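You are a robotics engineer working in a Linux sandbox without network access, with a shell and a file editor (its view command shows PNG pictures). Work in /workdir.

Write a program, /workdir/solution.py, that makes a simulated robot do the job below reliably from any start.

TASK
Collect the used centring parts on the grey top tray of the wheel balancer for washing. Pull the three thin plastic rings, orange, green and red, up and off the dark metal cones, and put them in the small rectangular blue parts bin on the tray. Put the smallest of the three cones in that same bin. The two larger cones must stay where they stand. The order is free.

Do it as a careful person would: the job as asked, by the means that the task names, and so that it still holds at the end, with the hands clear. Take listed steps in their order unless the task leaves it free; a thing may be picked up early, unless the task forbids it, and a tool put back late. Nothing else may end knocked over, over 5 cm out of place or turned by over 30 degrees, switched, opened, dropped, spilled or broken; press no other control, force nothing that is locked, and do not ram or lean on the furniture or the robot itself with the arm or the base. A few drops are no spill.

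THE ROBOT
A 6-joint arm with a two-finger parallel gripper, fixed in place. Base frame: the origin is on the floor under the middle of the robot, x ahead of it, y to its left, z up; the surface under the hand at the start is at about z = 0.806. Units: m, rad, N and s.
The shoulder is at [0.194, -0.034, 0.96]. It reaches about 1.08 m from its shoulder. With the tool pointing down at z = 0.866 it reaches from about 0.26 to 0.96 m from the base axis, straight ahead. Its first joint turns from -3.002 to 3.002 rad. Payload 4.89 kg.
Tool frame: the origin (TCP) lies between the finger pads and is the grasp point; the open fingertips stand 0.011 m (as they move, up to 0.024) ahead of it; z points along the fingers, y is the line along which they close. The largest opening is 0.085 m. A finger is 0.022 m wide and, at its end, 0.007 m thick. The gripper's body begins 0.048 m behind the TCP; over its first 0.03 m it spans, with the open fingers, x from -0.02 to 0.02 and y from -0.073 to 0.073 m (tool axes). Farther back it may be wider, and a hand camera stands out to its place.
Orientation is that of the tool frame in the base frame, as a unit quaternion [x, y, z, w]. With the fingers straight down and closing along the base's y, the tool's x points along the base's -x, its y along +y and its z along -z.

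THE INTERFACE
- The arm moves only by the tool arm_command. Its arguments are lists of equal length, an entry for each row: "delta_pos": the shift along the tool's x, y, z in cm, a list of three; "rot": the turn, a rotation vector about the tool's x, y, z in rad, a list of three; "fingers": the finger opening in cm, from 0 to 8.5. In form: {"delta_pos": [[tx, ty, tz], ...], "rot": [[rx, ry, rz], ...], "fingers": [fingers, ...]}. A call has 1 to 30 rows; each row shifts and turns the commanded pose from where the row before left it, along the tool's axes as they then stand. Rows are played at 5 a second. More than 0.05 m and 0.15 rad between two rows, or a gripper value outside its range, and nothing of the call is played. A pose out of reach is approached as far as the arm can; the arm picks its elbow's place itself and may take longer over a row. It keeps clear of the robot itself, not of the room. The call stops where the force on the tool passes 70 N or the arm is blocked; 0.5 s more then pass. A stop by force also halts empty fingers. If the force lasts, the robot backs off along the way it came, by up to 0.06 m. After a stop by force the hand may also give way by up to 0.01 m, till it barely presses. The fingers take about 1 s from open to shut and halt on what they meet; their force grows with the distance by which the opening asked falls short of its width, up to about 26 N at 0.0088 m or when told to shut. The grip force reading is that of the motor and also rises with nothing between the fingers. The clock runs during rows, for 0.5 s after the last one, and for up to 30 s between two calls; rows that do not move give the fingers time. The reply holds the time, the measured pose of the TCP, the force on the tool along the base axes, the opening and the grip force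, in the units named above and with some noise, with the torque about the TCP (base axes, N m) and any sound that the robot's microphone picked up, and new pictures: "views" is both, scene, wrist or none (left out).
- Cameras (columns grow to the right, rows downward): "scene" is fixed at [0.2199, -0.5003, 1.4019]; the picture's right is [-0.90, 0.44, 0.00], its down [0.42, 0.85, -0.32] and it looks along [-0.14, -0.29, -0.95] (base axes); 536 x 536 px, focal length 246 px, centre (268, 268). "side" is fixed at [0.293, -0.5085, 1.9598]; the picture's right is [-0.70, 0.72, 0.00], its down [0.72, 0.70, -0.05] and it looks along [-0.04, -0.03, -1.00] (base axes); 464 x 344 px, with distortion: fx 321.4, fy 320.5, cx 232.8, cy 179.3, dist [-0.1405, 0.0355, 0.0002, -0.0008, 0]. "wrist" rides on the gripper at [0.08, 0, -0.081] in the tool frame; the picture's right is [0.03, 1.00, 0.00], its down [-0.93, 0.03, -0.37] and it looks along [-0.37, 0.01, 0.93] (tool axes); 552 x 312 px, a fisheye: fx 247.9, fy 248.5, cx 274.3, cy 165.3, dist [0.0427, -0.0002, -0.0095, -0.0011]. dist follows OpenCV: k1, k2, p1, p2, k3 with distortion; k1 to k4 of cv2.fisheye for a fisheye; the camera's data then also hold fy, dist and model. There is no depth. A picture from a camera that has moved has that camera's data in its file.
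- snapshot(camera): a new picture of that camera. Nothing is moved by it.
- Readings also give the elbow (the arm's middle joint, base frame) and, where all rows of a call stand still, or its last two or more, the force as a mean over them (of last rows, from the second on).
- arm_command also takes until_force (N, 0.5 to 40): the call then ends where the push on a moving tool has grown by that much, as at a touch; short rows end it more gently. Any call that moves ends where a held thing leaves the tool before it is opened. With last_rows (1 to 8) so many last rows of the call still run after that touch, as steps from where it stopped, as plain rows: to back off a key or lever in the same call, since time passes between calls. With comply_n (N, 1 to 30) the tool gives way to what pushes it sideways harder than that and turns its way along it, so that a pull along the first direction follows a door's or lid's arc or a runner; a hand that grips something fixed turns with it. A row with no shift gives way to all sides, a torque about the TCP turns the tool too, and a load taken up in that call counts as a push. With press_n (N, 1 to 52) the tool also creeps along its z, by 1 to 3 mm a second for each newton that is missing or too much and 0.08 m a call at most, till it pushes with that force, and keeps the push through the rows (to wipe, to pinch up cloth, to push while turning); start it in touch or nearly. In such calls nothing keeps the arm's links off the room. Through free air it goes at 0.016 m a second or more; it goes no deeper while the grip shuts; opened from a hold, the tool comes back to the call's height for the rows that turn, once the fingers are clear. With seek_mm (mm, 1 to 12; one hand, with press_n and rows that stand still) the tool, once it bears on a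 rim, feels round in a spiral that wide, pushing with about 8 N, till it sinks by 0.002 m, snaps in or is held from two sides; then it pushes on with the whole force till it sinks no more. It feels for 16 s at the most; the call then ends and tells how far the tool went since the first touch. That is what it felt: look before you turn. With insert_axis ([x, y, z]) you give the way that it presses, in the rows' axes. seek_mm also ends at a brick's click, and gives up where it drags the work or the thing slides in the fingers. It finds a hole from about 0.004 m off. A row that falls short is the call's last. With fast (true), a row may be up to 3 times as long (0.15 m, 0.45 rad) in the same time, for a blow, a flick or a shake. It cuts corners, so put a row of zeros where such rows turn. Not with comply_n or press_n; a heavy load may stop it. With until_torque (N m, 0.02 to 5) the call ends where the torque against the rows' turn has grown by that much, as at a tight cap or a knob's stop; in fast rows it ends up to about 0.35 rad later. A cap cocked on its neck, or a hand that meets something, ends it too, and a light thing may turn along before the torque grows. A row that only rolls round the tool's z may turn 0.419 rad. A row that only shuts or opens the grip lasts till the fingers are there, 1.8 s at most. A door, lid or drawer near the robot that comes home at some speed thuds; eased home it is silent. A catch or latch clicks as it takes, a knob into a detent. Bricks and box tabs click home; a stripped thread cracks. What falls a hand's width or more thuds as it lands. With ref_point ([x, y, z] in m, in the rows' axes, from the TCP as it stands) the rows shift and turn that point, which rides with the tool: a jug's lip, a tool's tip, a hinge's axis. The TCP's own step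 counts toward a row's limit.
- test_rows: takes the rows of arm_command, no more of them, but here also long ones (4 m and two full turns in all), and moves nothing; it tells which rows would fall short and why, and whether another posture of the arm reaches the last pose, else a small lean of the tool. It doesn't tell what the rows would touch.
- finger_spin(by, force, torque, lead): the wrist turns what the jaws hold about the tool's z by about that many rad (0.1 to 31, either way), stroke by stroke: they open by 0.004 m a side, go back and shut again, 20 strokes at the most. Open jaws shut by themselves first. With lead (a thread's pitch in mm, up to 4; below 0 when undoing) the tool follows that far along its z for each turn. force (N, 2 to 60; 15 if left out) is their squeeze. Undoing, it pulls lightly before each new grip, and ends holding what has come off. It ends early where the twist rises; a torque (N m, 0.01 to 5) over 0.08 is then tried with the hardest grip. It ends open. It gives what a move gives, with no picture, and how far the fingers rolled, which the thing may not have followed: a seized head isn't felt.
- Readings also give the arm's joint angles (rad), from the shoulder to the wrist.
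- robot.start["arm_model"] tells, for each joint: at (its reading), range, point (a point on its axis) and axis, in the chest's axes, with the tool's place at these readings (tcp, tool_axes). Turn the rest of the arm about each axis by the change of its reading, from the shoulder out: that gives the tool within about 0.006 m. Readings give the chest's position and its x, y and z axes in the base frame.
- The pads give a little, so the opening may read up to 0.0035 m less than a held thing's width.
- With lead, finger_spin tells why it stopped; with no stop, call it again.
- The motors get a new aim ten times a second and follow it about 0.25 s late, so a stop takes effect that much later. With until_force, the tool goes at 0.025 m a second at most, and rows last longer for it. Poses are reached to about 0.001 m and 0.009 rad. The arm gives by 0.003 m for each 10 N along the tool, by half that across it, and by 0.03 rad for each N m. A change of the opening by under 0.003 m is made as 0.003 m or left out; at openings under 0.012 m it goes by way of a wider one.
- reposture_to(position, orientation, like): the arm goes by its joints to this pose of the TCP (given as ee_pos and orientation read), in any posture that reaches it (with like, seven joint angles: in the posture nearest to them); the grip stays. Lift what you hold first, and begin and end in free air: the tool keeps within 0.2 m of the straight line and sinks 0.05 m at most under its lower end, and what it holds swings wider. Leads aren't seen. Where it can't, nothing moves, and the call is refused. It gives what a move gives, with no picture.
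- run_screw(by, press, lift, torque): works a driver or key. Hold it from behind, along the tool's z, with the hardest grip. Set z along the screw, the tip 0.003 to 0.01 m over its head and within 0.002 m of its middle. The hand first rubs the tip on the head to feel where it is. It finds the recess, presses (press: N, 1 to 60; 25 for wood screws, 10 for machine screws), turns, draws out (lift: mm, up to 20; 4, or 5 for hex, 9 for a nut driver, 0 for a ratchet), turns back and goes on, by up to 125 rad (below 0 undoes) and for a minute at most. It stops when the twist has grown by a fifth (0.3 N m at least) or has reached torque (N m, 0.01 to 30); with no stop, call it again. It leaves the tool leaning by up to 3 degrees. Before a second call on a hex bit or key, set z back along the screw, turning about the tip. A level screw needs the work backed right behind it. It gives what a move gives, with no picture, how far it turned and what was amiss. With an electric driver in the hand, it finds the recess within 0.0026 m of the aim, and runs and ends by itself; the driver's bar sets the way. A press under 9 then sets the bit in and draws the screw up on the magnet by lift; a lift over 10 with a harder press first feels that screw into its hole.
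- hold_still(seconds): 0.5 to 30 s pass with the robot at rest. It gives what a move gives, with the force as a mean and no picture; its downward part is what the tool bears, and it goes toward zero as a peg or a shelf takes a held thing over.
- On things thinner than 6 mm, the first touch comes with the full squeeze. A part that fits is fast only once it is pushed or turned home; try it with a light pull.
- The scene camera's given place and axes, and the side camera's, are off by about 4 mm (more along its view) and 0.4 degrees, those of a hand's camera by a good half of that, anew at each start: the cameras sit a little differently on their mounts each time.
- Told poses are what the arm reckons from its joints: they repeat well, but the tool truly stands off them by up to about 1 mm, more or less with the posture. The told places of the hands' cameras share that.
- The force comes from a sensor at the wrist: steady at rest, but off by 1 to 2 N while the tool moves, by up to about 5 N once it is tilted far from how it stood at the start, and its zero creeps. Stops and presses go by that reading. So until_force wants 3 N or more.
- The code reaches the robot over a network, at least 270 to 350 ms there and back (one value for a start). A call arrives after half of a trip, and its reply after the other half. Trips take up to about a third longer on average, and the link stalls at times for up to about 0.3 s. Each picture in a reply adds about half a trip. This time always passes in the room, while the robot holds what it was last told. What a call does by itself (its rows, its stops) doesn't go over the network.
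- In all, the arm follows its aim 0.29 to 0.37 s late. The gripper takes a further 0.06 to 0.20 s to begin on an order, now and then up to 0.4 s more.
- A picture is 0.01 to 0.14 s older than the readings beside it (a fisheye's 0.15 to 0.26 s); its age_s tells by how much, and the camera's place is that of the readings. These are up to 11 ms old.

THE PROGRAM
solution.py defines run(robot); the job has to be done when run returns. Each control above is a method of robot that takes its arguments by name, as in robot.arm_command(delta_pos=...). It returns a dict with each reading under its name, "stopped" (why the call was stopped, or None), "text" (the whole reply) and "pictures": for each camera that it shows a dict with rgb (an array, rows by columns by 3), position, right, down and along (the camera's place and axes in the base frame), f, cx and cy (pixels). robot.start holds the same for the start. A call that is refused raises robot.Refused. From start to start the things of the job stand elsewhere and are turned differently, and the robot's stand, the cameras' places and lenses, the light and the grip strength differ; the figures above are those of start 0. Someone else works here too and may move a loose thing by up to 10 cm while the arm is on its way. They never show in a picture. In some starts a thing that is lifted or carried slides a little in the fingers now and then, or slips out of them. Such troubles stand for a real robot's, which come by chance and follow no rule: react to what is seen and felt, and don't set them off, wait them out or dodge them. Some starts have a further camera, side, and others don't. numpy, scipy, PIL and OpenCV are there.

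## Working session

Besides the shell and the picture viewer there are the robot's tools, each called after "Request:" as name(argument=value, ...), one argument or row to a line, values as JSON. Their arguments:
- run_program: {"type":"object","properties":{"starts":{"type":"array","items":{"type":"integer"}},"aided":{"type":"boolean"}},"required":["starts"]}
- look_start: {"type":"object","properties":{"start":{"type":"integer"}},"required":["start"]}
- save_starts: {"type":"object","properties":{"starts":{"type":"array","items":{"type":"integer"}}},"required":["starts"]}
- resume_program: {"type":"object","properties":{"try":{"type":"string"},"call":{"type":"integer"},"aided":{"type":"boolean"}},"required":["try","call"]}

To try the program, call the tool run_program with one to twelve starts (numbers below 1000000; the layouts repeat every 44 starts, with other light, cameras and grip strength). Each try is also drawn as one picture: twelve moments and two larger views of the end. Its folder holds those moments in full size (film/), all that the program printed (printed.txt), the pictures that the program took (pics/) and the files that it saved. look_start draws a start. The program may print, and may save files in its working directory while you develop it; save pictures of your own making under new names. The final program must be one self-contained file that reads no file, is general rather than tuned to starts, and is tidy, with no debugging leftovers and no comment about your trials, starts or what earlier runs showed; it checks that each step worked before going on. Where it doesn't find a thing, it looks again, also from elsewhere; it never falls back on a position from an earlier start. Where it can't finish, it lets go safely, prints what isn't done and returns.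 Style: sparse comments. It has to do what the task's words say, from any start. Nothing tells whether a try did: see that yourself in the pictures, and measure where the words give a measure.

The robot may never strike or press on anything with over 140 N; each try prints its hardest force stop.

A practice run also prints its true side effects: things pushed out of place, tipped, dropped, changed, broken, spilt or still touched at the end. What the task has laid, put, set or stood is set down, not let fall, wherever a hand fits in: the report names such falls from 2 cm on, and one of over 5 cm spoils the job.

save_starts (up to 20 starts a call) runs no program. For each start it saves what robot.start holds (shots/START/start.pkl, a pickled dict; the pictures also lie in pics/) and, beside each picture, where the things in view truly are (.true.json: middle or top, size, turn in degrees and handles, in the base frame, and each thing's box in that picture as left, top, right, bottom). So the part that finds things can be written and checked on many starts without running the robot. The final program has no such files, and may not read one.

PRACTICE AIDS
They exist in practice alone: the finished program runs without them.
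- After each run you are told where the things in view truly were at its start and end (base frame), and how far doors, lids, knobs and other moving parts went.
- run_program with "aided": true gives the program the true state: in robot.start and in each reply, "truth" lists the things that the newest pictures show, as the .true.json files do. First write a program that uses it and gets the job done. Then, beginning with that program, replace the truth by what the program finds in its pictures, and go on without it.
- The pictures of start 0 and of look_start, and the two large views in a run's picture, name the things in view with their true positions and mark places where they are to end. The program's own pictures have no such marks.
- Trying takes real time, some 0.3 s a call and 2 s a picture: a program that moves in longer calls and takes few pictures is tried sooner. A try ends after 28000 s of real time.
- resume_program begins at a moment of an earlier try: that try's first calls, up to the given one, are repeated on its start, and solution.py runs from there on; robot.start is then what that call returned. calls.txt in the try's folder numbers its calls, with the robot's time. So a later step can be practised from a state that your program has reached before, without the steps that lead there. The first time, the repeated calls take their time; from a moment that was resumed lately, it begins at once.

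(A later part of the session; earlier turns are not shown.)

```bash
cd /workdir && cat src/50_job.py; cat dev/wrap.py; cat mk.sh; cat tr.py
```

```text
# ---------------------------------------------------------------- the job

ORDER = ("orange ring", "green ring", "red ring", "small cone")
CLOSE, HIGH = 0.215, 0.36
SHORT_FALL, LONG_FALL = 0.019, 0.04


class GiveUp(Exception):
    pass


class Job:
    def __init__(self, robot):
        self.robot, self.arm = robot, Arm(robot)
        self.fixed_cameras = [c for c in robot.start["pictures"] if c != "wrist"]
        self.plan = Planner(self.arm, View(robot.start, "wrist"))
        self.mount = np.zeros(3)
        self.hues = {"red ring": (-25, 11.5), "orange ring": (11.5, 50), "green ring": (90, 170), "bin": (200, 245)}
        self.radii = dict(RING_RADII)
        self.bin = None
        self.last_seen = {}
        self.handled = set()
        self.stored = {}
        self.held = None

    @property
    def tray(self):
        return self.plan.tray

    def on_floor(self, point, height=0.0):
        return np.array([point[0], point[1], self.tray.centre[2] + height])

    # ------------------------------------------------------------ looking

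    def fixed_views(self):
        views = [View(self.robot.snapshot(camera=c), c) for c in self.fixed_cameras]
        for view in views:
            view.read_colours(self.tray)
        return views

    def hand_view(self):
        if "wrist" not in (self.arm.reply.get("pictures") or {}):
            self.arm.rest(1, picture=True)
        view = View(self.arm.reply, "wrist", self.mount)
        view.read_colours(self.tray)
        if self.held is not None and not self.held.is_ring:
            view.hide(self.arm.pose.carry(self.held))
        return view

    def travel(self, goal, picture=False):
        step = 0.04 if self.held is None else 0.03
        return self.arm.play(self.plan.route(goal, self.held, step), picture=picture)

    def look(self, target, height=CLOSE, earlier=()):
        """A picture of the target from the hand, or of a place on the way to it if it cannot be faced."""
        home = self.arm.kin.base + 0.6 * unit((self.tray.centre - self.arm.kin.base) * [1, 1, 0])
        for share in (0, 0.15, 0.3, 0.6, 1):
            pose = self.plan.viewpoint(target + share * (home - target) * [1, 1, 0], height, earlier)
            if pose is not None:
                self.travel(pose, picture=True)
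                break
        return self.hand_view()

    def spots(self, name, views):
        """Places where the thing may be, the likeliest first."""
        if name == "bin":
            return colour_spots(views, self.tray, self.hues[name], 0.05, 2e-3)
        if name in RING_RADII:
            return colour_spots(views, self.tray, self.hues[name], 0.03, 1e-4, 2)
        cones = find_cones(views, self.tray)
        if name in cones:
            return [cones[name].centre]
        unknown = busy_spots(views, self.tray, 3) if name in self.handled else []
        return [p for p in unknown if all(flat_distance(p, c.centre) > 0.04 for c in cones.values())]

    def leads(self, name):
        """Where the thing was last seen, then what the fixed cameras suggest, then what a round over the tray does."""
        if name in self.last_seen:
            yield self.last_seen[name]
            yield from self.spots(name, [self.look(self.last_seen[name], HIGH)])
        yield from self.spots(name, self.fixed_views())
        for place in self.tray.world(Tray.OVERVIEW):
            yield from self.spots(name, [self.look(place, HIGH)])

    def see_ring(self, name, views, near, within):
        """The ring as the views show it near a point, with the worst of its agreements with them."""
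        hues = self.hues[name]
        spots = [p for p in self.spots(name, views) if flat_distance(p, near) < within]
        ring = spots and fit_ring(name, Part.ring(name, spots[0], UP, self.radii[name]), views, hues, any_way=True)
        if not ring:
            return None, 0.0
        return ring, min(min(shown / 0.45, explained / 0.8) for shown, explained in (ring_agreement(ring, v, hues) for v in views))

    def see(self, name, views, near, within):
        if name in RING_RADII:
            ring, agreement = self.see_ring(name, views, near, within)
            return ring if agreement > (1 if len(views) > 1 else 0.5) else None
        cones = [find_cones(views, self.tray, near, within, self.bin.scale).get(name)]
        if name in self.handled:
            cones.append(find_fallen_cone(name, views, self.tray, near, within, self.bin.scale))
        return max(filter(None, cones), key=lambda c: outline_score(c, views) - 0.05 * (c.tilt > 0), default=None)

    def locate(self, name):
        """The part, or None, and two close views that agree on it."""
        for lead in self.leads(name):
            views = [self.look(lead)]
            for _ in range(3):
                rough = self.see(name, views[-1:], lead, 0.2)
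                if rough is None:
                    break
                lead = self.on_floor(rough.centre, np.clip(rough.centre[2] - self.tray.centre[2], 0.005, 0.05))
                views.append(self.look(lead, earlier=views))
                for other in views[-2::-1]:
                    part = self.see(name, [other, views[-1]], lead, 0.05)
                    if part is not None:
                        self.last_seen[name] = part.centre
                        return part, [other, views[-1]]
        return None, []

    def neighbours(self, name, near, views):
        """Everything else that the views show around a point."""
        cones = find_cones(views, self.tray, near, 0.2, self.bin.scale).values()
        things = [c for c in cones if name in RING_RADII or flat_distance(c.centre, near) > 0.035]
        for other in set(RING_RADII) - {name} - set(self.stored):
            ring, agreement = self.see_ring(other, views, near, 0.16)
            things += [ring] * int(agreement > 0.6)
        if any(flat_distance(p, near) < 0.25 for p in self.spots("bin", views)):
            known = self.bin
            if self.update_bin(views) and flat_distance(self.bin.centre, known.centre) < 0.02:
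                self.bin = known
        return things + [self.bin]

    def update_bin(self, views, sized=True):
        """Fits the bin anew; False if the views do not show it well."""
        hues, tub, score = self.hues["bin"], None, 0
        if self.bin is not None:
            tub, score = fit_bin(self.bin, views, hues, sized=sized)
        if score < 0.93:
            for spot in self.spots("bin", views):
                guess = Bin(self.on_floor(spot), 0, self.bin.scale if self.bin else USUAL_SCALE)
                tub, score = max((tub, score), fit_bin(guess, views, hues, any_way=True, sized=sized), key=lambda f: f[1])
        if score < 0.8 or max(sample(v.free, v.outline(tub.faces())).mean() for v in views) < 0.35:
            return False
        self.bin, self.last_seen["bin"] = tub, tub.centre + 0.04 * UP
        return True

    def find_bin(self):
        for lead in self.leads("bin"):
            first = self.look(lead, 0.29)
            for spot in self.spots("bin", [first]):
                if self.update_bin([first, self.look(spot, 0.29, [first])], sized=False):
                    return
        raise GiveUp("the blue bin was not found")

    # ------------------------------------------------------------ getting ready

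    def survey(self):
        views = [View(self.robot.start, c) for c in self.fixed_cameras]
        tray = find_tray(views)
        for swing in (0.5, -0.5):
            if tray is None:
                base, pose = self.arm.kin.base, self.arm.pose
                aside = turn(UP, -np.sign(pose.p[1]) * swing)
                self.arm.move(Pose(base + aside @ (pose.p - base) + 0.05 * UP, aside @ pose.R), picture=True)
                views = [View(self.robot.snapshot(camera=c), c) for c in self.fixed_cameras]
                tray = find_tray(views) or find_tray(views + [View(self.arm.reply, "wrist")])
        if tray is None:
            raise GiveUp("the balancer's tray was not found")
        self.plan.tray = tray
        for view in views:
            view.read_colours(tray)
        split = warm_split(views, tray)
        if split is not None:
            self.hues.update({"red ring": (-25, split), "orange ring": (split, 50)})
        for name in ORDER + ("bin",):
            for spot in self.spots(name, views)[:1]:
                self.last_seen[name] = spot

    def free_spots(self, near, views, radius):
        """Points of the floor around which the views show nothing but bare tray."""
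        grid = bare_places(views, self.tray, radius)
        return grid[np.argsort(flat_distance(grid, near))]

    def touch_floor(self, view):
        """The height of the tray's floor, felt with the shut fingers at a place that the view shows bare."""
        arm, kin = self.arm, self.arm.kin
        for spot in self.free_spots(arm.pose.p, [view], 0.08):
            above = kin.rolled(spot + (tip_lead(0) + 0.035) * UP, -UP, kin.roll(arm.pose))
            if kin.strain(above) > 0.2 or self.tray.fixture_distance(spot + 0.1 * UP) < 0.1:
                continue
            arm.opening = 0.0
            touched = self.travel(above) and not arm.feel(above.shifted(-0.06 * UP), 3, 0.045) and arm.stopped
            arm.rest()
            height = arm.pose.p[2] - tip_lead(0)
            arm.move(above)
            return height if touched and abs(height - spot[2]) < 0.022 else None
        return None

    def calibrate(self):
        """Learns how the hand's camera sits, and where exactly the tray stands and its floor lies."""
        replies, views = [self.robot.start], []
        places = self.tray.world(Tray.OVERVIEW)
        for place in places[np.argsort(abs(flat_distance(places, self.arm.kin.base) - 0.6))]:
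            self.arm.opening = MAX_OPENING
            self.look(place, HIGH)
            replies.append(self.arm.reply)
            self.mount = fit_mount(replies)
            views.append(self.hand_view())
            floor = self.touch_floor(views[-1]) if len(views) > 1 else None
            if floor is not None:
                self.plan.tray = fit_tray(Tray(np.append(self.tray.centre[:2], floor), self.tray.yaw), views)
                self.arm.opening = RING_OPENING
                return
        raise GiveUp("the tray's floor could not be felt")

    # ------------------------------------------------------------ picking

    def settled(self, ring, things):
        """A ring that lies about flat is taken to rest exactly on the floor or on a cone."""
        tops = [t.end(1)[2] for t in things if isinstance(t, Part) and flat_distance(t.centre, ring.centre) < t.narrow]
        for level in [self.tray.centre[2]] + tops:
            if ring.tilt < 0.13 and abs(ring.end(-1)[2] - level) < 0.0035:
                return replace(ring, centre=np.append(ring.centre[:2], level + ring.height / 2), axis=UP)
        return ring

    def still_there(self, name, part, view):
        if part.is_ring:
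            again = fit_ring(name, part, [view], self.hues[name], within=part.wide + 0.02, trust=(0.004, 0.003, 0.3, 0.0005))
            if again is None or ring_agreement(again, view, self.hues[name])[0] < 0.35:
                return False
            shift = again.centre - part.centre
        else:
            shifts = lattice(*[np.linspace(-0.016, 0.016, 33)] * 2, [0])
            scores = cone_score(part, [view], shifts)
            if scores.max() < 0.15:
                return False
            shift = shifts[scores.argmax()]
        return np.linalg.norm(np.cross(shift, unit(part.centre - view.pos))) < 0.004

    def holding(self):
        return self.arm.width > (0.0012 if self.held.is_ring else 0.006)

    def pick(self, name, part, grasp):
        """Takes the part up; False if it has moved or does not come along."""
        arm = self.arm
        hover = grasp.pose.backed(APPROACH)
        arm.opening = grasp.opening
        rise = excess(TRAVEL_HEIGHT - 0.01, self.plan.lowest(hover, hand_shape(mm(grasp.opening))[0]))
        if not self.travel(arm.kin.within_reach(hover.shifted(rise * UP)), picture=True):
            return False
        if not self.still_there(name, part, self.hand_view()):
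            return False
        if arm.move(hover, 0.012, guard=5):
            arm.feel(grasp.pose)
        if np.linalg.norm(arm.pose.p - grasp.pose.p) < (0.003 if part.is_ring else 0.008):
            arm.grip(0.0)
            self.held = grasp.held
            self.handled.add(name)
            if self.holding():
                arm.move(arm.pose.shifted(0.03 * UP), 0.005, guard=15)
                arm.rest()
            if self.holding():
                return True
            self.held = None
            arm.grip(grasp.opening)
        arm.move(arm.pose.backed(0.04), 0.015)
        return False

    # ------------------------------------------------------------ placing

    def view_with_load(self, name):
        """A picture from the hand, from which a held ring's place in the fingers is taken anew."""
        view, hand = self.hand_view(), self.arm.pose
        part = hand.carry(self.held)
        if part.is_ring:
            hues = self.hues[name]
            ring = fit_ring(name, part, [view], hues, on_tray=False, within=part.wide + 0.02, trust=(0.004, 0.003, 0.3, 0.0003))
            if ring is not None and min(ring_agreement(ring, view, hues, on_tray=False)) > 0.6:
                part, self.held = ring, hand.in_hand(ring)
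        else:
            view.hide(part)
        return view

    def level_in_bin(self, spot, part):
        """The height at which the part would rest at a spot of the bin, in the bin's frame."""
        under = [p for p in self.stored.values() if flat_distance(p.centre, spot) < 0.85 * (p.wide + part.wide)]
        return max([p.end(1)[2] for p in under], default=Bin.FLOOR)

    def bin_spots(self):
        """Places for the held part and their costs: two rings go side by side, the rest on top of the wider one."""
        part, below = self.held, list(self.stored.values())
        slack = excess((Bin.HALF - Bin.WALL) * self.bin.scale - 0.003, part.wide)
        if part.is_ring and (len(below) < 2 or not all(p.is_ring for p in below)):
            wanted = -slack * (np.sign(max(below, key=lambda p: p.height).centre[:2]) if below else 1)
        else:
            along = max(below, key=lambda p: p.wide).centre[1] if below else 0
            wanted = np.clip([0, along * (0.7 if part.is_ring else 1)], -slack, slack)
        flat = np.vstack([lattice(np.linspace(-1, 1, 3), np.linspace(-1, 1, 7)) * slack, wanted])
        spots = [(x, y, self.level_in_bin((x, y, 0), part)) for x, y in flat]
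        return self.bin.world(spots), (np.linalg.norm(flat - wanted, axis=1) / 0.03) ** 1.5

    def set_down(self, release, greatest_fall):
        """Lowers the held part till it rests and lets go; if it is stopped too high, it is lifted again."""
        arm = self.arm
        above = arm.pose
        beyond = 0.003 if self.held.is_ring else self.plan.lowest(release.pose, self.held.rims) + 0.003
        arm.feel(release.pose.shifted(-beyond * UP), slow_part=beyond + 0.02)
        if release.fall + arm.pose.p[2] - release.pose.p[2] > greatest_fall and self.holding():
            arm.move(above, 0.015)
        else:
            self.let_go(release.opening)

    def let_go(self, opening):
        arm = self.arm
        arm.grip(opening)
        self.held = None
        arm.move(arm.kin.within_reach(arm.pose.shifted(0.04 * UP)), 0.01)

    def carry_over(self, name, release, picture=False):
        """Brings the held part above the place of its release; False if it does not get there."""
        rise = TRAVEL_HEIGHT - self.plan.lowest(release.pose, self.held.rims)
        arrived = self.travel(self.arm.kin.within_reach(release.pose.shifted(rise * UP)), picture)
        self.last_seen[name] = self.on_floor(self.arm.pose.carry(self.held).centre, 0.02)
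        if not self.holding():
            self.held = None
        return arrived and self.held is not None

    def lay_down(self, name, spots, others):
        """Lays the held part on the bare tray, as flat as the arm can, to take it anew."""
        costs = np.linspace(0, 0.3, len(spots)) + 5 * excess(flat_distance(spots, self.arm.kin.base), 0.8)
        release = self.plan.release(self.held, spots, costs, others, 0.0, (15, 30, 45, 55, 62))
        if release is not None and self.carry_over(name, release):
            self.set_down(release, LONG_FALL)

    def place(self, name, greatest_fall):
        """Sets the held part into the bin, after a last look from above; it stays in the hand if that fails."""
        def plan():
            release = self.plan.release(self.held, *self.bin_spots(), [self.bin], self.bin.yaw)
            return release if release is not None and release.fall < greatest_fall else None

        for _ in range(3):
            release = self.held and plan()
            if not release or not self.carry_over(name, release, picture=True):
                return
            if not self.update_bin([self.view_with_load(name)]):
                self.find_bin()
            release = plan()
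            if release and self.carry_over(name, release):
                self.set_down(release, greatest_fall)

    def store(self, name, part):
        spot = self.bin.local(part.centre)
        spot[2] = self.level_in_bin(spot, part) + part.height / 2
        self.stored[name] = replace(part, centre=spot, axis=UP)

    def in_bin(self, name):
        """Looks into the bin, from two sides if need be, and notes the part if it lies there."""
        views = []
        for _ in range(2):
            views.append(self.look(self.bin.centre + 0.02 * UP, 0.25, views))
            if not self.update_bin(views[-1:]):
                self.find_bin()
            part = find_in_bin(name, self.bin, views[-1], self.hues, self.radii)
            if part is not None:
                self.store(name, part)
                return True
        return False

    def deliver(self, name, may_regrip, spots, others):
        """Puts the held part into the bin, or else back on the tray."""
        self.place(name, SHORT_FALL)
        if self.held is not None and may_regrip and abs(self.held.axis[2]) < 0.95:
            self.lay_down(name, spots, others)
        self.place(name, LONG_FALL)
        if self.held is not None:
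            self.lay_down(name, spots, others)
        if self.held is not None:
            raise GiveUp(f"no place was found for the {name}")

    def collect(self, name):
        failed = []
        for attempt in range(6):
            self.arm.opening = RING_OPENING
            part, views = self.locate(name)
            if part is None:
                self.in_bin(name)
                return
            self.plan.tray = fit_tray(self.tray, views, wide=False)
            others = self.neighbours(name, part.centre, views)
            if self.bin.holds(part.centre):
                self.store(name, part)
                return
            if part.is_ring:
                part, self.radii[name] = self.settled(part, others), part.radius
            grasp = self.plan.grasp(part, others, failed)
            if grasp is None:
                return
            if not self.pick(name, part, grasp):
                failed.append(grasp.pose)
                continue
            self.deliver(name, attempt < 3, self.free_spots(part.centre, views, part.wide + 0.02)[:120:10], others)
            if flat_distance(self.last_seen[name], self.bin.centre) < Bin.extent and self.in_bin(name):
                return

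    def recheck(self):
        """Strikes off a stored ring that turns out to lie on the tray."""
        views = self.fixed_views()
        for name in [n for n in self.stored if n in RING_RADII]:
            strays = [p for p in self.spots(name, views) if flat_distance(p, self.bin.centre) > Bin.extent]
            for spot in strays[:1]:
                self.last_seen[name] = spot
                ring, agreement = self.see_ring(name, [self.look(spot)], spot, 0.06)
                if agreement > 1 and not self.bin.holds(self.on_floor(ring.centre)):
                    del self.stored[name]

    def work(self):
        self.survey()
        self.calibrate()
        self.find_bin()
        for _ in range(3):
            for name in ORDER:
                if name not in self.stored:
                    self.collect(name)
            self.recheck()
            if len(self.stored) == len(ORDER):
                return

    def withdraw(self):
        """Sets down whatever is still held and lifts the hand clear."""
        arm = self.arm
        if self.held is not None:
            arm.feel(arm.pose.shifted(-self.plan.lowest(arm.pose, self.held.rims) * UP))
            self.let_go(arm.width + 0.012)
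        if self.tray is not None:
            rise = excess(0.16, self.plan.lowest(arm.pose, hand_shape(mm(arm.width))[0]))
            arm.move(arm.kin.within_reach(arm.pose.shifted(rise * UP)), 0.02)


def run(robot):
    job = Job(robot)
    try:
        job.work()
    except (GiveUp, robot.Refused) as reason:
        print(f"Stopped: {reason}")
    job.withdraw()
    missing = [name for name in ORDER if name not in job.stored]
    print("Not in the bin: " + ", ".join(missing) if missing else "The three rings and the small cone are in the bin.")


# ---- development logging
import pickle, time, traceback
np.set_printoptions(precision=3, suppress=True, linewidth=200)
_T = {}
_LOG = []
_OUT = []
def _say(*a):
    _OUT.append(' '.join(str(x) for x in a))
def _note(r):
    for x in r.get('truth') or []:
        if 'centre' not in x: continue
        if x['name'] == 'hub ring':
            _T['ring%.4f' % x['size'][0]] = x
        for k, n in (('eighty', 'small cone'), ('hundred mill', 'middle cone'), ('twenty', 'large cone'), ('bin', 'bin')):
            if k in x['name']: _T[n] = x
def _true(name):
    if name in RING_RADII:
        ks = sorted(k for k in _T if k.startswith('ring'))
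        return _T[ks[('orange ring', 'green ring', 'red ring').index(name)]] if len(ks) == 3 else None
    return _T.get(name)
def _fmt(x):
    if isinstance(x, Part): return 'Part(%s t%.0f r%.1f)' % (np.round(x.centre, 4).tolist(), np.degrees(x.tilt), 1e3 * x.wide)
    if isinstance(x, Bin): return 'Bin(%s y%.0f s%.3f)' % (x.centre, np.degrees(wrap(x.yaw)), x.scale)
    if isinstance(x, Pose): return 'Pose(%s l%.0f)' % (x.p, np.degrees(x.lean))
    if isinstance(x, Grasp): return 'Grasp(%s o%.0f held %s c%.2f)' % (_fmt(x.pose), 1e3 * x.opening, _fmt(x.held), x.cost)
    if isinstance(x, Release): return 'Release(%s fall %.0f)' % (_fmt(x.pose), 1e3 * x.fall)
    if isinstance(x, View): return 'V%d' % getattr(x, 'n', -1)
    if isinstance(x, (list, tuple)): return '[' + ' '.join(_fmt(y) for y in x) + ']'
    if isinstance(x, np.ndarray) and x.size > 6: return 'arr'
    if isinstance(x, float): return '%.4f' % x
    return str(x)
class _Robot:
    def __init__(self, r):
        self.r = r; self.start = r.start; self.Refused = r.Refused; self.n = 0
        _note(r.start); r.start['n'] = 0; _LOG.append(r.start)
    def __getattr__(self, k):
        f = getattr(self.r, k)
        def g(**kw):
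            r = f(**kw); self.n += 1; r['n'] = self.n; _note(r)
            _LOG.append(r)
            if r.get('stopped') or 'out of reach' in r['text']:
                _say('   #%d STOP' % self.n, (r.get('stopped') or r['text'][r['text'].find('out of reach'):])[:110], r.get('ee_pos'), r.get('contact_force'))
            if r.get('sound'): _say('   #%d SOUND' % self.n, r['sound'])
            return r
        return g
_depth = [0]
def _trace(cls, name, extra=None, args=True):
    f = getattr(cls, name)
    def g(self, *a, **k):
        t = time.process_time(); _depth[0] += 1
        try: r = f(self, *a, **k)
        finally: _depth[0] -= 1
        _say(' ' * _depth[0] + '#%d' % _R[0].n, name, _fmt(a) if args else '', '->', _fmt(r), extra(self, a, r) if extra else '', '(%.1fs)' % (time.process_time() - t))
        return r
    setattr(cls, name, g)
_vi = View.__init__
def _vinit(self, reply, camera, *a):
    _vi(self, reply, camera, *a); self.n = reply.get('n', -1)
View.__init__ = _vinit
def _err(name, part):
    t = _true(name)
    return '' if t is None or part is None else 'ERR %s tilt %s size %s' % (np.round(1e3 * (part.centre - t['centre']), 1), t.get('tilt'), t['size'])
_trace(Job, 'survey', lambda s, a, r: (s.hues['red ring'], s.tray))
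_trace(Job, 'locate', lambda s, a, r: _err(a[0], r[0]))
_trace(Job, 'see_ring')
_trace(Job, 'touch_floor', args=False)
_trace(Job, 'calibrate', lambda s, a, r: (1e3 * s.mount, s.tray))
_trace(Job, 'neighbours', lambda s, a, r: 'tray %s %.1f' % (np.round(1e3 * s.tray.centre[:2], 1), 1e3 * s.tray.yaw), args=False)
_trace(Job, 'update_bin', lambda s, a, r: _fmt(s.bin) + (' ERR %s %.1f' % (np.round(1e3 * (s.bin.centre - _T['bin']['centre'])[:2], 1), np.degrees(wrap(s.bin.yaw - np.radians(_T['bin']['yaw'])))) if 'bin' in _T and s.bin else ''))
_trace(Job, 'still_there', args=False)
_trace(Job, 'pick', lambda s, a, r: 'w %.4f F %s' % (s.arm.width, s.arm.force), args=False)
_trace(Job, 'view_with_load', lambda s, a, r: _fmt(s.held) + ' w %.4f ' % s.arm.width + _err(a[0], s.arm.pose.carry(s.held)), args=False)
_trace(Job, 'set_down', args=False)
_trace(Job, 'lay_down', args=False)
_trace(Job, 'in_bin', lambda s, a, r: _fmt(s.stored.get(a[0])) + (_err(a[0], Pose(s.bin.centre, s.bin.axes).carry(s.stored[a[0]])) if r else ''))
_trace(Planner, 'grasp', args=False)
_trace(Planner, 'release', args=False)
_trace(Arm, 'feel', lambda s, a, r: 'off %s' % np.round(1e3 * (s.pose.p - a[0].p), 1), args=False)
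_trace(Arm, 'grip', lambda s, a, r: 'w %.4f F %s' % (s.width, s.force))
_R = [None]
_run = run
def run(robot):
    _R[0] = _Robot(robot)
    try:
        _run(_R[0])
    except Exception:
        _say(traceback.format_exc()); print(traceback.format_exc()[-600:])
    open('trace.txt', 'w').write('\n'.join(_OUT) + '\n')
    pickle.dump([dict(r) for r in _LOG], open('log.pkl', 'wb'))
cd /workdir; cat src/*.py dev/wrap.py > solution.py; python3 -m py_compile solution.py
import sys,re
for d in [a for a in sys.argv[1:] if a[0]!='-']:
    print('=====',d)
    for l in open(d+'/trace.txt'):
        l=l.strip()
        if ' see_ring ' in l or ' survey ' in l or 'still_there  -> True' in l or 'set_down  -> True' in l or 'the force on the tool changed' in l: continue
        if ' grip ' in l or (' neighbours ' in l and '-n' not in sys.argv) or 'feel  -> True' in l: continue
        m=re.search(r'update_bin.*True.*ERR \[([^\]]*)\]',l)
        if m and max(abs(float(x)) for x in m.group(1).split())<2: continue
        l=re.sub(r'\(0\.\ds\)','',l); l=re.sub(r'Pose\(\[[^\]]*\] ','(',l); l=re.sub(r'size \[.*?\]','',l); l=re.sub(r'Tray\(.*','',l)
        if 'locate' in l: l=re.sub(r'Part\(\[[^\]]*\] ','(',l)
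        if 'neighbours' in l: l=re.sub(r'Bin\(.*?\)','',l); l=re.sub(r'Part\(\[[^\]]*\] ','(',l)
        l=re.sub(r'Part\(\[([^\]]*)\]',lambda m:'('+' '.join('%.0f'%(1e3*float(x)) for x in m.group(1).split(',')),l)
        l=re.sub(r' +',' ',l).replace(' -> ',' ').replace('[ ','[')
        print(l[:150], end='\n' if 'in_bin' in l or 'calibrate' in l or 'pick' in l else ' ')
    print()
```

Request:
run_program(
  starts=[10,11,12,13,14,15,16,17,18,19,21,22],
  aided=true,
)

```text
start 10: the program ran to its end; ended at 227 s after 70 calls; force stops 0; side effects: none; picture: runs/017_start10/film.png
truly, at the start (base frame, m): hub ring middle [0.308, -0.645, 0.832], turned -43.0 degrees; blue weight bin top [0.145, -0.715, 0.81], turned 13.0 degrees; hub ring middle [0.676, -0.606, 0.856], turned 30.0 degrees; hub ring middle [0.07, -0.456, 0.812], turned -77.0 degrees; blue weight bin middle [0.145, -0.715, 0.843], turned 13.0 degrees; eighty millimetre centring cone middle [0.049, -0.535, 0.829], turned -39.0 degrees; one hundred millimetre centring cone middle [0.313, -0.601, 0.829], turned -147.0 degrees; one hundred twenty millimetre centring cone middle [0.677, -0.603, 0.829], turned -71.0 degrees; wide wheel balancer distance arm middle [-0.021, -0.366, 0.809], slid to -0.0 (shut 0.0, open 0.18)
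truly, at the end (base frame, m): hub ring middle [0.146, -0.682, 0.814], turned 119.0 degrees; blue weight bin top [0.146, -0.721, 0.81], turned 13.0 degrees; hub ring middle [0.143, -0.7, 0.824], turned 66.0 degrees; hub ring middle [0.144, -0.765, 0.815], turned 28.0 degrees; blue weight bin middle [0.146, -0.721, 0.843], turned 13.0 degrees; eighty millimetre centring cone middle [0.143, -0.71, 0.849], turned -116.0 degrees; one hundred millimetre centring cone middle [0.313, -0.6, 0.829], turned -148.0 degrees; one hundred twenty millimetre centring cone middle [0.677, -0.603, 0.829], turned -71.0 degrees; wide wheel balancer clamp switch middle [0.3, -1.087, 0.867], turned to -0.0 degrees (shut 0.0, open 90.0); wide wheel balancer shaft middle [-0.181, -0.723, 0.707], turned to -0.0 degrees (shut 0.0, open 360.0); wide wheel balancer distance arm middle [-0.021, -0.366, 0.809], slid to -0.0 (shut 0.0, open 0.18)
truly, parts that move: wide wheel balancer distance arm slides from 0 (shut) to 180 (open) mm: -0 at the start, -0 to -0 on the way, -0 at the end; wide wheel balancer clamp switch turns from 0 (shut) to 90 (open) degrees: -0 at the start, -0 to -0 on the way, -0 at the end; wide wheel balancer stop button slides from 0 (shut) to 4 (open) mm: -0 at the start, -0 to -0 on the way, -0 at the end; wide wheel balancer shaft turns from 0 (shut) to 360 (open) degrees: -0 at the start, -0 to -0 on the way, -0 at the end
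The three rings and the small cone are in the bin.

start 11: the program ran to its end; ended at 228 s after 68 calls; force stops 0; side effects: none; picture: runs/017_start11/film.png
truly, at the start (base frame, m): hub ring middle [0.443, -0.588, 0.856], turned 9.0 degrees; blue weight bin top [0.126, -0.953, 0.81], turned -111.0 degrees; hub ring middle [0.672, -0.515, 0.856], turned 170.0 degrees; hub ring middle [0.14, -0.405, 0.832], turned 100.0 degrees; blue weight bin middle [0.126, -0.953, 0.843], turned -111.0 degrees; eighty millimetre centring cone middle [0.183, -0.442, 0.829], turned 57.0 degrees; one hundred millimetre centring cone middle [0.444, -0.593, 0.829], turned -95.0 degrees; one hundred twenty millimetre centring cone middle [0.679, -0.525, 0.829], turned 66.0 degrees; wide wheel balancer distance arm middle [0.041, -0.312, 0.81], slid to -0.0 (shut 0.0, open 0.18)
truly, at the end (base frame, m): hub ring middle [0.156, -0.978, 0.815], turned 179.0 degrees; blue weight bin top [0.131, -0.957, 0.81], turned -111.0 degrees; hub ring middle [0.143, -0.954, 0.825], turned -37.0 degrees; hub ring middle [0.093, -0.936, 0.815], turned -4.0 degrees; blue weight bin middle [0.131, -0.957, 0.843], turned -111.0 degrees; eighty millimetre centring cone middle [0.142, -0.951, 0.852], turned 111.0 degrees; one hundred millimetre centring cone middle [0.444, -0.593, 0.829], turned -95.0 degrees; one hundred twenty millimetre centring cone middle [0.679, -0.525, 0.829], turned 66.0 degrees; wide wheel balancer clamp switch middle [0.318, -1.052, 0.867], turned to -0.0 degrees (shut 0.0, open 90.0); wide wheel balancer shaft middle [-0.14, -0.659, 0.707], turned to -0.0 degrees (shut 0.0, open 360.0); wide wheel balancer stop button middle [0.447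, -1.069, 0.887], slid to -0.0 (shut 0.0, open 0.004)
truly, parts that move: wide wheel balancer distance arm slides from 0 (shut) to 180 (open) mm: -0 at the start, -0 to -0 on the way, -0 at the end; wide wheel balancer clamp switch turns from 0 (shut) to 90 (open) degrees: -0 at the start, -0 to -0 on the way, -0 at the end; wide wheel balancer stop button slides from 0 (shut) to 4 (open) mm: -0 at the start, -0 to -0 on the way, -0 at the end; wide wheel balancer start button slides from 0 (shut) to 4 (open) mm: -0 at the start, -0 to -0 on the way, -0 at the end; wide wheel balancer shaft turns from 0 (shut) to 360 (open) degrees: -0 at the start, -0 to -0 on the way, -0 at the end
The three rings and the small cone are in the bin.

start 12: the program ran to its end; ended at 224 s after 67 calls; force stops 0; side effects: none; picture: runs/017_start12/film.png
truly, at the start (base frame, m): hub ring middle [0.457, 0.328, 0.816], turned -173.0 degrees; blue weight bin top [0.915, 0.018, 0.814], turned -170.0 degrees; hub ring middle [0.77, 0.601, 0.859], turned 50.0 degrees; hub ring middle [0.442, 0.131, 0.837], turned 91.0 degrees; blue weight bin middle [0.915, 0.018, 0.847], turned -170.0 degrees; eighty millimetre centring cone middle [0.435, 0.072, 0.832], turned -168.0 degrees; one hundred millimetre centring cone middle [0.521, 0.213, 0.832], turned 108.0 degrees; one hundred twenty millimetre centring cone middle [0.755, 0.594, 0.832], turned -36.0 degrees; wide wheel balancer distance arm middle [0.38, -0.115, 0.814], slid to -0.0 (shut 0.0, open 0.18)
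truly, at the end (base frame, m): hub ring middle [0.913, -0.018, 0.819], turned -111.0 degrees; blue weight bin top [0.915, 0.018, 0.814], turned -170.0 degrees; hub ring middle [0.92, -0.007, 0.829], turned -65.0 degrees; hub ring middle [0.917, 0.06, 0.819], turned -77.0 degrees; blue weight bin middle [0.915, 0.018, 0.847], turned -170.0 degrees; eighty millimetre centring cone middle [0.919, -0.005, 0.856], turned -99.0 degrees; one hundred millimetre centring cone middle [0.521, 0.213, 0.832], turned 108.0 degrees; one hundred twenty millimetre centring cone middle [0.755, 0.594, 0.832], turned -36.0 degrees; wide wheel balancer clamp switch middle [1.085, 0.241, 0.871], turned to -0.0 degrees (shut 0.0, open 90.0); wide wheel balancer shaft middle [0.744, -0.257, 0.711], turned to -0.0 degrees (shut 0.0, open 360.0); wide wheel balancer stop button middle [1.088, 0.371, 0.891], slid to -0.0 (shut 0.0, open 0.004)
truly, parts that move: wide wheel balancer distance arm slides from 0 (shut) to 180 (open) mm: -0 at the start, -0 to -0 on the way, -0 at the end; wide wheel balancer clamp switch turns from 0 (shut) to 90 (open) degrees: -0 at the start, -0 to -0 on the way, -0 at the end; wide wheel balancer stop button slides from 0 (shut) to 4 (open) mm: -0 at the start, -0 to -0 on the way, -0 at the end; wide wheel balancer start button slides from 0 (shut) to 4 (open) mm: -0 at the start, -0 to -0 on the way, -0 at the end; wide wheel balancer shaft turns from 0 (shut) to 360 (open) degrees: -0 at the start, -0 to -0 on the way, -0 at the end
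The three rings and the small cone are in the bin.

start 13: the program ran to its end; ended at 222 s after 70 calls; force stops 0; side effects: none; picture: runs/017_start13/film.png
truly, at the start (base frame, m): hub ring middle [0.249, -0.634, 0.811], turned 47.0 degrees; blue weight bin top [0.135, -0.54, 0.809], turned 177.0 degrees; hub ring middle [0.622, -0.518, 0.853], turned -13.0 degrees; hub ring middle [0.031, -0.341, 0.811], turned 118.0 degrees; blue weight bin middle [0.135, -0.54, 0.841], turned 177.0 degrees; eighty millimetre centring cone middle [0.102, -0.345, 0.827], turned -95.0 degrees; one hundred millimetre centring cone middle [0.272, -0.549, 0.827], turned -7.0 degrees; one hundred twenty millimetre centring cone middle [0.618, -0.504, 0.827], turned -105.0 degrees
truly, at the end (base frame, m): hub ring middle [0.116, -0.582, 0.814], turned -137.0 degrees; blue weight bin top [0.134, -0.541, 0.809], turned 177.0 degrees; hub ring middle [0.124, -0.567, 0.823], turned 123.0 degrees; hub ring middle [0.143, -0.494, 0.814], turned 124.0 degrees; blue weight bin middle [0.134, -0.541, 0.841], turned 177.0 degrees; eighty millimetre centring cone middle [0.144, -0.54, 0.844], turned -101.0 degrees; one hundred millimetre centring cone middle [0.272, -0.549, 0.827], turned -7.0 degrees; one hundred twenty millimetre centring cone middle [0.618, -0.504, 0.827], turned -105.0 degrees; wide wheel balancer distance arm middle [-0.045, -0.343, 0.809], slid to -0.0 (shut 0.0, open 0.18)
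truly, parts that move: wide wheel balancer distance arm slides from 0 (shut) to 180 (open) mm: -0 at the start, -0 to -0 on the way, -0 at the end; wide wheel balancer shaft turns from 0 (shut) to 360 (open) degrees: -0 at the start, -0 to -0 on the way, -0 at the end; wide wheel balancer clamp switch turns from 0 (shut) to 90 (open) degrees: -0 at the start, -0 to -0 on the way, -0 at the end
The three rings and the small cone are in the bin.

start 14: the program ran to its end; ended at 223 s after 70 calls; force stops 0; side effects: none; picture: runs/017_start14/film.png
truly, at the start (base frame, m): hub ring middle [0.792, 0.306, 0.808], turned -97.0 degrees; blue weight bin top [0.845, -0.032, 0.807], turned 176.0 degrees; hub ring middle [0.792, 0.44, 0.851], turned 176.0 degrees; hub ring middle [0.4, 0.028, 0.808], turned -161.0 degrees; blue weight bin middle [0.845, -0.032, 0.839], turned 176.0 degrees; eighty millimetre centring cone middle [0.476, 0.088, 0.825], turned -37.0 degrees; one hundred millimetre centring cone middle [0.877, 0.279, 0.825], turned 141.0 degrees; one hundred twenty millimetre centring cone middle [0.807, 0.448, 0.825], turned 72.0 degrees
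truly, at the end (base frame, m): hub ring middle [0.821, -0.074, 0.811], turned -146.0 degrees; blue weight bin top [0.845, -0.033, 0.806], turned 176.0 degrees; hub ring middle [0.834, -0.055, 0.819], turned 72.0 degrees; hub ring middle [0.86, 0.012, 0.811], turned 115.0 degrees; blue weight bin middle [0.845, -0.033, 0.839], turned 176.0 degrees; eighty millimetre centring cone middle [0.843, -0.045, 0.843], turned -61.0 degrees; one hundred millimetre centring cone middle [0.877, 0.279, 0.825], turned 141.0 degrees; one hundred twenty millimetre centring cone middle [0.807, 0.448, 0.825], turned 72.0 degrees; wide wheel balancer clamp switch middle [1.086, 0.168, 0.863], turned to -0.0 degrees (shut 0.0, open 90.0); wide wheel balancer stop button middle [1.105, 0.297, 0.883], slid to -0.0 (shut 0.0, open 0.004); wide wheel balancer start button middle [1.111, 0.367, 0.883], slid to -0.0 (shut 0.0, open 0.004)
truly, parts that move: wide wheel balancer distance arm slides from 0 (shut) to 180 (open) mm: -0 at the start, -0 to -0 on the way, -0 at the end; wide wheel balancer clamp switch turns from 0 (shut) to 90 (open) degrees: -0 at the start, -0 to -0 on the way, -0 at the end; wide wheel balancer stop button slides from 0 (shut) to 4 (open) mm: -0 at the start, -0 to -0 on the way, -0 at the end; wide wheel balancer start button slides from 0 (shut) to 4 (open) mm: -0 at the start, -0 to -0 on the way, -0 at the end; wide wheel balancer shaft turns from 0 (shut) to 360 (open) degrees: -0 at the start, -0 to -0 on the way, -0 at the end
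The three rings and the small cone are in the bin.

start 15: the program ran to its end; ended at 228 s after 70 calls; force stops 0; side effects: none; picture: runs/017_start15/film.png
truly, at the start (base frame, m): hub ring middle [0.551, 0.112, 0.86], turned -158.0 degrees; blue weight bin top [0.772, -0.402, 0.814], turned 113.0 degrees; hub ring middle [0.774, 0.352, 0.86], turned -23.0 degrees; hub ring middle [0.55, -0.334, 0.831], turned 65.0 degrees; blue weight bin middle [0.772, -0.402, 0.848], turned 113.0 degrees; eighty millimetre centring cone middle [0.595, -0.352, 0.833], turned 39.0 degrees; one hundred millimetre centring cone middle [0.555, 0.107, 0.833], turned 92.0 degrees; one hundred twenty millimetre centring cone middle [0.776, 0.345, 0.833], turned -111.0 degrees
truly, at the end (base frame, m): hub ring middle [0.717, -0.403, 0.818], turned 165.0 degrees; blue weight bin top [0.772, -0.401, 0.814], turned 113.0 degrees; hub ring middle [0.821, -0.4, 0.818], turned -116.0 degrees; blue weight bin middle [0.772, -0.401, 0.848], turned 113.0 degrees; eighty millimetre centring cone middle [0.756, -0.413, 0.85], turned 58.0 degrees; one hundred millimetre centring cone middle [0.555, 0.107, 0.833], turned 92.0 degrees; one hundred twenty millimetre centring cone middle [0.776, 0.345, 0.833], turned -111.0 degrees; wide wheel balancer clamp switch middle [1.03, -0.405, 0.871], turned to -0.0 degrees (shut 0.0, open 90.0); wide wheel balancer stop button middle [1.125, -0.316, 0.891], slid to -0.0 (shut 0.0, open 0.004); wide wheel balancer start button middle [1.173, -0.265, 0.891], slid to -0.0 (shut 0.0, open 0.004)
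truly, parts that move: wide wheel balancer distance arm slides from 0 (shut) to 180 (open) mm: -0 at the start, -0 to -0 on the way, -0 at the end; wide wheel balancer clamp switch turns from 0 (shut) to 90 (open) degrees: -0 at the start, -0 to -0 on the way, -0 at the end; wide wheel balancer stop button slides from 0 (shut) to 4 (open) mm: -0 at the start, -0 to -0 on the way, -0 at the end; wide wheel balancer start button slides from 0 (shut) to 4 (open) mm: -0 at the start, -0 to -0 on the way, -0 at the end; wide wheel balancer shaft turns from 0 (shut) to 360 (open) degrees: -0 at the start, -0 to -0 on the way, -0 at the end
The three rings and the small cone are in the bin.

start 16: the program ran to its end; ended at 215 s after 68 calls; force stops 0; side effects: none; picture: runs/017_start16/film.png
truly, at the start (base frame, m): hub ring middle [0.682, -0.201, 0.862], turned 1.0 degrees; blue weight bin top [0.693, -0.55, 0.816], turned -57.0 degrees; hub ring middle [0.863, -0.028, 0.862], turned 131.0 degrees; hub ring middle [0.313, -0.225, 0.818], turned 74.0 degrees; blue weight bin middle [0.693, -0.55, 0.85], turned -57.0 degrees; eighty millimetre centring cone middle [0.367, -0.195, 0.835], turned 83.0 degrees; one hundred millimetre centring cone middle [0.683, -0.208, 0.835], turned -90.0 degrees; one hundred twenty millimetre centring cone middle [0.877, -0.025, 0.835], turned 35.0 degrees; wide wheel balancer distance arm middle [0.236, -0.35, 0.816], slid to -0.0 (shut 0.0, open 0.18)
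truly, at the end (base frame, m): hub ring middle [0.739, -0.539, 0.821], turned 20.0 degrees; blue weight bin top [0.693, -0.551, 0.816], turned -57.0 degrees; hub ring middle [0.644, -0.561, 0.821], turned 151.0 degrees; blue weight bin middle [0.693, -0.551, 0.85], turned -57.0 degrees; eighty millimetre centring cone middle [0.708, -0.541, 0.853], turned 43.0 degrees; one hundred millimetre centring cone middle [0.683, -0.208, 0.835], turned -90.0 degrees; one hundred twenty millimetre centring cone middle [0.877, -0.025, 0.835], turned 35.0 degrees; wide wheel balancer stop button middle [1.087, -0.461, 0.893], slid to -0.0 (shut 0.0, open 0.004); wide wheel balancer start button middle [1.133, -0.408, 0.893], slid to -0.0 (shut 0.0, open 0.004); wide wheel balancer clamp switch middle [0.998, -0.556, 0.873], turned to -0.0 degrees (shut 0.0, open 90.0)
truly, parts that move: wide wheel balancer distance arm slides from 0 (shut) to 180 (open) mm: -0 at the start, -0 to -0 on the way, -0 at the end; wide wheel balancer shaft turns from 0 (shut) to 360 (open) degrees: -0 at the start, -0 to -0 on the way, -0 at the end; wide wheel balancer clamp switch turns from 0 (shut) to 90 (open) degrees: -0 at the start, -0 to -0 on the way, -0 at the end; wide wheel balancer stop button slides from 0 (shut) to 4 (open) mm: -0 at the start, -0 to -0 on the way, -0 at the end; wide wheel balancer start button slides from 0 (shut) to 4 (open) mm: -0 at the start, -0 to -0 on the way, -0 at the end
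The three rings and the small cone are in the bin.

start 17: the program ran to its end; ended at 256 s after 81 calls; force stops 0; side effects: none; picture: runs/017_start17/film.png
truly, at the start (base frame, m): hub ring middle [0.344, -0.727, 0.86], turned 61.0 degrees; blue weight bin top [0.107, -0.811, 0.815], turned -157.0 degrees; hub ring middle [0.696, -0.431, 0.86], turned 97.0 degrees; hub ring middle [0.198, -0.353, 0.86], turned -166.0 degrees; blue weight bin middle [0.107, -0.811, 0.848], turned -157.0 degrees; eighty millimetre centring cone middle [0.201, -0.345, 0.833], turned 92.0 degrees; one hundred millimetre centring cone middle [0.351, -0.736, 0.833], turned -42.0 degrees; one hundred twenty millimetre centring cone middle [0.704, -0.435, 0.833], turned -13.0 degrees
truly, at the end (base frame, m): hub ring middle [0.112, -0.852, 0.819], turned -91.0 degrees; blue weight bin top [0.107, -0.812, 0.815], turned -157.0 degrees; hub ring middle [0.112, -0.832, 0.828], turned 165.0 degrees; hub ring middle [0.106, -0.765, 0.819], turned 25.0 degrees; blue weight bin middle [0.107, -0.812, 0.848], turned -157.0 degrees; eighty millimetre centring cone middle [0.118, -0.826, 0.853], turned 86.0 degrees; one hundred millimetre centring cone middle [0.351, -0.736, 0.833], turned -42.0 degrees; one hundred twenty millimetre centring cone middle [0.704, -0.435, 0.833], turned -13.0 degrees; wide wheel balancer clamp switch middle [0.316, -1.055, 0.871], turned to -0.0 degrees (shut 0.0, open 90.0); wide wheel balancer shaft middle [-0.154, -0.677, 0.711], turned to -0.0 degrees (shut 0.0, open 360.0); wide wheel balancer stop button middle [0.446, -1.068, 0.891], slid to -0.0 (shut 0.0, open 0.004)
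truly, parts that move: wide wheel balancer distance arm slides from 0 (shut) to 180 (open) mm: -0 at the start, -0 to -0 on the way, -0 at the end; wide wheel balancer clamp switch turns from 0 (shut) to 90 (open) degrees: -0 at the start, -0 to -0 on the way, -0 at the end; wide wheel balancer shaft turns from 0 (shut) to 360 (open) degrees: -0 at the start, -0 to -0 on the way, -0 at the end; wide wheel balancer stop button slides from 0 (shut) to 4 (open) mm: -0 at the start, -0 to -0 on the way, -0 at the end; wide wheel balancer start button slides from 0 (shut) to 4 (open) mm: -0 at the start, -0 to -0 on the way, -0 at the end
The three rings and the small cone are in the bin.

start 18: the program ran to its end; ended at 253 s after 78 calls; force stops 0; side effects: none; picture: runs/017_start18/film.png
truly, at the start (base frame, m): hub ring middle [0.557, -0.658, 0.859], turned -143.0 degrees; blue weight bin top [0.12, -0.671, 0.813], turned -29.0 degrees; hub ring middle [0.637, -0.417, 0.859], turned 30.0 degrees; hub ring middle [0.207, -0.41, 0.859], turned 117.0 degrees; blue weight bin middle [0.12, -0.671, 0.847], turned -29.0 degrees; eighty millimetre centring cone middle [0.216, -0.417, 0.832], turned 36.0 degrees; one hundred millimetre centring cone middle [0.56, -0.645, 0.832], turned 123.0 degrees; one hundred twenty millimetre centring cone middle [0.628, -0.423, 0.832], turned -44.0 degrees; wide wheel balancer distance arm middle [0.011, -0.365, 0.813], slid to -0.0 (shut 0.0, open 0.18)
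truly, at the end (base frame, m): hub ring middle [0.148, -0.643, 0.818], turned 61.0 degrees; blue weight bin top [0.119, -0.671, 0.813], turned -29.0 degrees; hub ring middle [0.114, -0.659, 0.825], turned -169.0 degrees; hub ring middle [0.08, -0.703, 0.818], turned 55.0 degrees; blue weight bin middle [0.119, -0.671, 0.847], turned -29.0 degrees; eighty millimetre centring cone middle [0.107, -0.669, 0.851], turned 37.0 degrees; one hundred millimetre centring cone middle [0.56, -0.645, 0.832], turned 123.0 degrees; one hundred twenty millimetre centring cone middle [0.628, -0.423, 0.832], turned -44.0 degrees; wide wheel balancer distance arm middle [0.011, -0.365, 0.813], slid to -0.0 (shut 0.0, open 0.18)
truly, parts that move: wide wheel balancer distance arm slides from 0 (shut) to 180 (open) mm: -0 at the start, -0 to -0 on the way, -0 at the end; wide wheel balancer shaft turns from 0 (shut) to 360 (open) degrees: -0 at the start, -0 to -0 on the way, -0 at the end; wide wheel balancer clamp switch turns from 0 (shut) to 90 (open) degrees: -0 at the start, -0 to -0 on the way, -0 at the end; wide wheel balancer stop button slides from 0 (shut) to 4 (open) mm: -0 at the start, -0 to -0 on the way, -0 at the end
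The three rings and the small cone are in the bin.

start 19: the program ran to its end; ended at 220 s after 68 calls; force stops 0; side effects: none; picture: runs/017_start19/film.png
truly, at the start (base frame, m): hub ring middle [0.593, -0.634, 0.818], turned 94.0 degrees; blue weight bin top [0.291, -0.788, 0.817], turned -125.0 degrees; hub ring middle [0.796, -0.376, 0.861], turned -49.0 degrees; hub ring middle [0.224, -0.568, 0.818], turned 75.0 degrees; blue weight bin middle [0.291, -0.788, 0.849], turned -125.0 degrees; eighty millimetre centring cone middle [0.277, -0.511, 0.835], turned 76.0 degrees; one hundred millimetre centring cone middle [0.552, -0.562, 0.835], turned -106.0 degrees; one hundred twenty millimetre centring cone middle [0.803, -0.375, 0.835], turned -158.0 degrees; wide wheel balancer shaft middle [-0.028, -0.689, 0.714], turned to -0.0 degrees (shut 0.0, open 360.0)
truly, at the end (base frame, m): hub ring middle [0.315, -0.815, 0.821], turned 50.0 degrees; hub ring middle [0.265, -0.749, 0.821], turned 84.0 degrees; blue weight bin middle [0.291, -0.788, 0.849], turned -125.0 degrees; eighty millimetre centring cone middle [0.305, -0.795, 0.855], turned 69.0 degrees; one hundred millimetre centring cone middle [0.552, -0.562, 0.835], turned -106.0 degrees; one hundred twenty millimetre centring cone middle [0.803, -0.375, 0.835], turned -158.0 degrees; wide wheel balancer clamp switch middle [0.485, -1.007, 0.874], turned to -0.0 degrees (shut 0.0, open 90.0); wide wheel balancer stop button middle [0.615, -1.005, 0.894], slid to -0.0 (shut 0.0, open 0.004); wide wheel balancer shaft middle [-0.028, -0.689, 0.714], turned to -0.0 degrees (shut 0.0, open 360.0)
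truly, parts that move: wide wheel balancer shaft turns from 0 (shut) to 360 (open) degrees: -0 at the start, -0 to -0 on the way, -0 at the end; wide wheel balancer distance arm slides from 0 (shut) to 180 (open) mm: -0 at the start, -0 to -0 on the way, -0 at the end; wide wheel balancer clamp switch turns from 0 (shut) to 90 (open) degrees: -0 at the start, -0 to -0 on the way, -0 at the end; wide wheel balancer stop button slides from 0 (shut) to 4 (open) mm: -0 at the start, -0 to -0 on the way, -0 at the end
The three rings and the small cone are in the bin.

start 21: the program ran to its end; ended at 285 s after 89 calls; force stops 0; side effects: none; picture: runs/017_start21/film.png
truly, at the start (base frame, m): hub ring middle [0.444, -0.37, 0.858], turned 126.0 degrees; blue weight bin top [0.099, -0.92, 0.812], turned -2.0 degrees; hub ring middle [0.65, -0.713, 0.858], turned 89.0 degrees; hub ring middle [0.189, -0.639, 0.814], turned -109.0 degrees; blue weight bin middle [0.099, -0.92, 0.846], turned -2.0 degrees; eighty millimetre centring cone middle [0.174, -0.561, 0.831], turned 158.0 degrees; one hundred millimetre centring cone middle [0.447, -0.38, 0.831], turned 21.0 degrees; one hundred twenty millimetre centring cone middle [0.64, -0.715, 0.831], turned -11.0 degrees
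truly, at the end (base frame, m): hub ring middle [0.114, -0.877, 0.817], turned -84.0 degrees; hub ring middle [0.08, -0.959, 0.817], turned 143.0 degrees; blue weight bin middle [0.099, -0.917, 0.846], turned -2.0 degrees; eighty millimetre centring cone middle [0.1, -0.896, 0.849], turned 157.0 degrees; one hundred millimetre centring cone middle [0.447, -0.38, 0.831], turned 21.0 degrees; one hundred twenty millimetre centring cone middle [0.64, -0.715, 0.831], turned -11.0 degrees
truly, parts that move: wide wheel balancer distance arm slides from 0 (shut) to 180 (open) mm: -0 at the start, -0 to -0 on the way, -0 at the end; wide wheel balancer clamp switch turns from 0 (shut) to 90 (open) degrees: -0 at the start, -0 to -0 on the way, -0 at the end; wide wheel balancer stop button slides from 0 (shut) to 4 (open) mm: -0 at the start, -0 to -0 on the way, -0 at the end; wide wheel balancer shaft turns from 0 (shut) to 360 (open) degrees: -0 at the start, -0 to -0 on the way, -0 at the end; wide wheel balancer start button slides from 0 (shut) to 4 (open) mm: -0 at the start, -0 to -0 on the way, -0 at the end
The three rings and the small cone are in the bin.

start 22: the program ran to its end; ended at 357 s after 108 calls; force stops 0; side effects: none; picture: runs/017_start22/film.png
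truly, at the start (base frame, m): hub ring middle [0.446, -0.439, 0.831], turned 95.0 degrees; blue weight bin top [0.351, -0.901, 0.806], turned 4.0 degrees; hub ring middle [0.719, -0.6, 0.849], turned -42.0 degrees; hub ring middle [0.249, -0.7, 0.849], turned -71.0 degrees; blue weight bin middle [0.351, -0.901, 0.837], turned 4.0 degrees; eighty millimetre centring cone middle [0.254, -0.704, 0.824], turned -161.0 degrees; one hundred millimetre centring cone middle [0.443, -0.401, 0.824], turned 27.0 degrees; one hundred twenty millimetre centring cone middle [0.727, -0.596, 0.824], turned -116.0 degrees; wide wheel balancer distance arm middle [0.087, -0.355, 0.805], slid to -0.0 (shut 0.0, open 0.18)
truly, at the end (base frame, m): hub ring middle [0.353, -0.875, 0.81], turned -86.0 degrees; blue weight bin top [0.351, -0.9, 0.806], turned 4.0 degrees; hub ring middle [0.348, -0.886, 0.818], turned 5.0 degrees; hub ring middle [0.339, -0.941, 0.81], turned 103.0 degrees; blue weight bin middle [0.351, -0.9, 0.837], turned 4.0 degrees; eighty millimetre centring cone middle [0.22, -0.834, 0.824], turned -150.0 degrees; one hundred millimetre centring cone middle [0.443, -0.401, 0.824], turned 27.0 degrees; one hundred twenty millimetre centring cone middle [0.727, -0.596, 0.824], turned -116.0 degrees; wide wheel balancer shaft middle [-0.02, -0.731, 0.703], turned to -0.0 degrees (shut 0.0, open 360.0); wide wheel balancer clamp switch middle [0.508, -1.024, 0.863], turned to -0.0 degrees (shut 0.0, open 90.0)
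truly, parts that move: wide wheel balancer distance arm slides from 0 (shut) to 180 (open) mm: -0 at the start, -0 to -0 on the way, -0 at the end; wide wheel balancer clamp switch turns from 0 (shut) to 90 (open) degrees: -0 at the start, -0 to -0 on the way, -0 at the end; wide wheel balancer stop button slides from 0 (shut) to 4 (open) mm: -0 at the start, -0 to -0 on the way, -0 at the end; wide wheel balancer start button slides from 0 (shut) to 4 (open) mm: -0 at the start, -0 to -0 on the way, -0 at the end; wide wheel balancer shaft turns from 0 (shut) to 360 (open) degrees: -0 at the start, -0 to -0 on the way, -0 at the end
The three rings and the small cone are in the bin.
```

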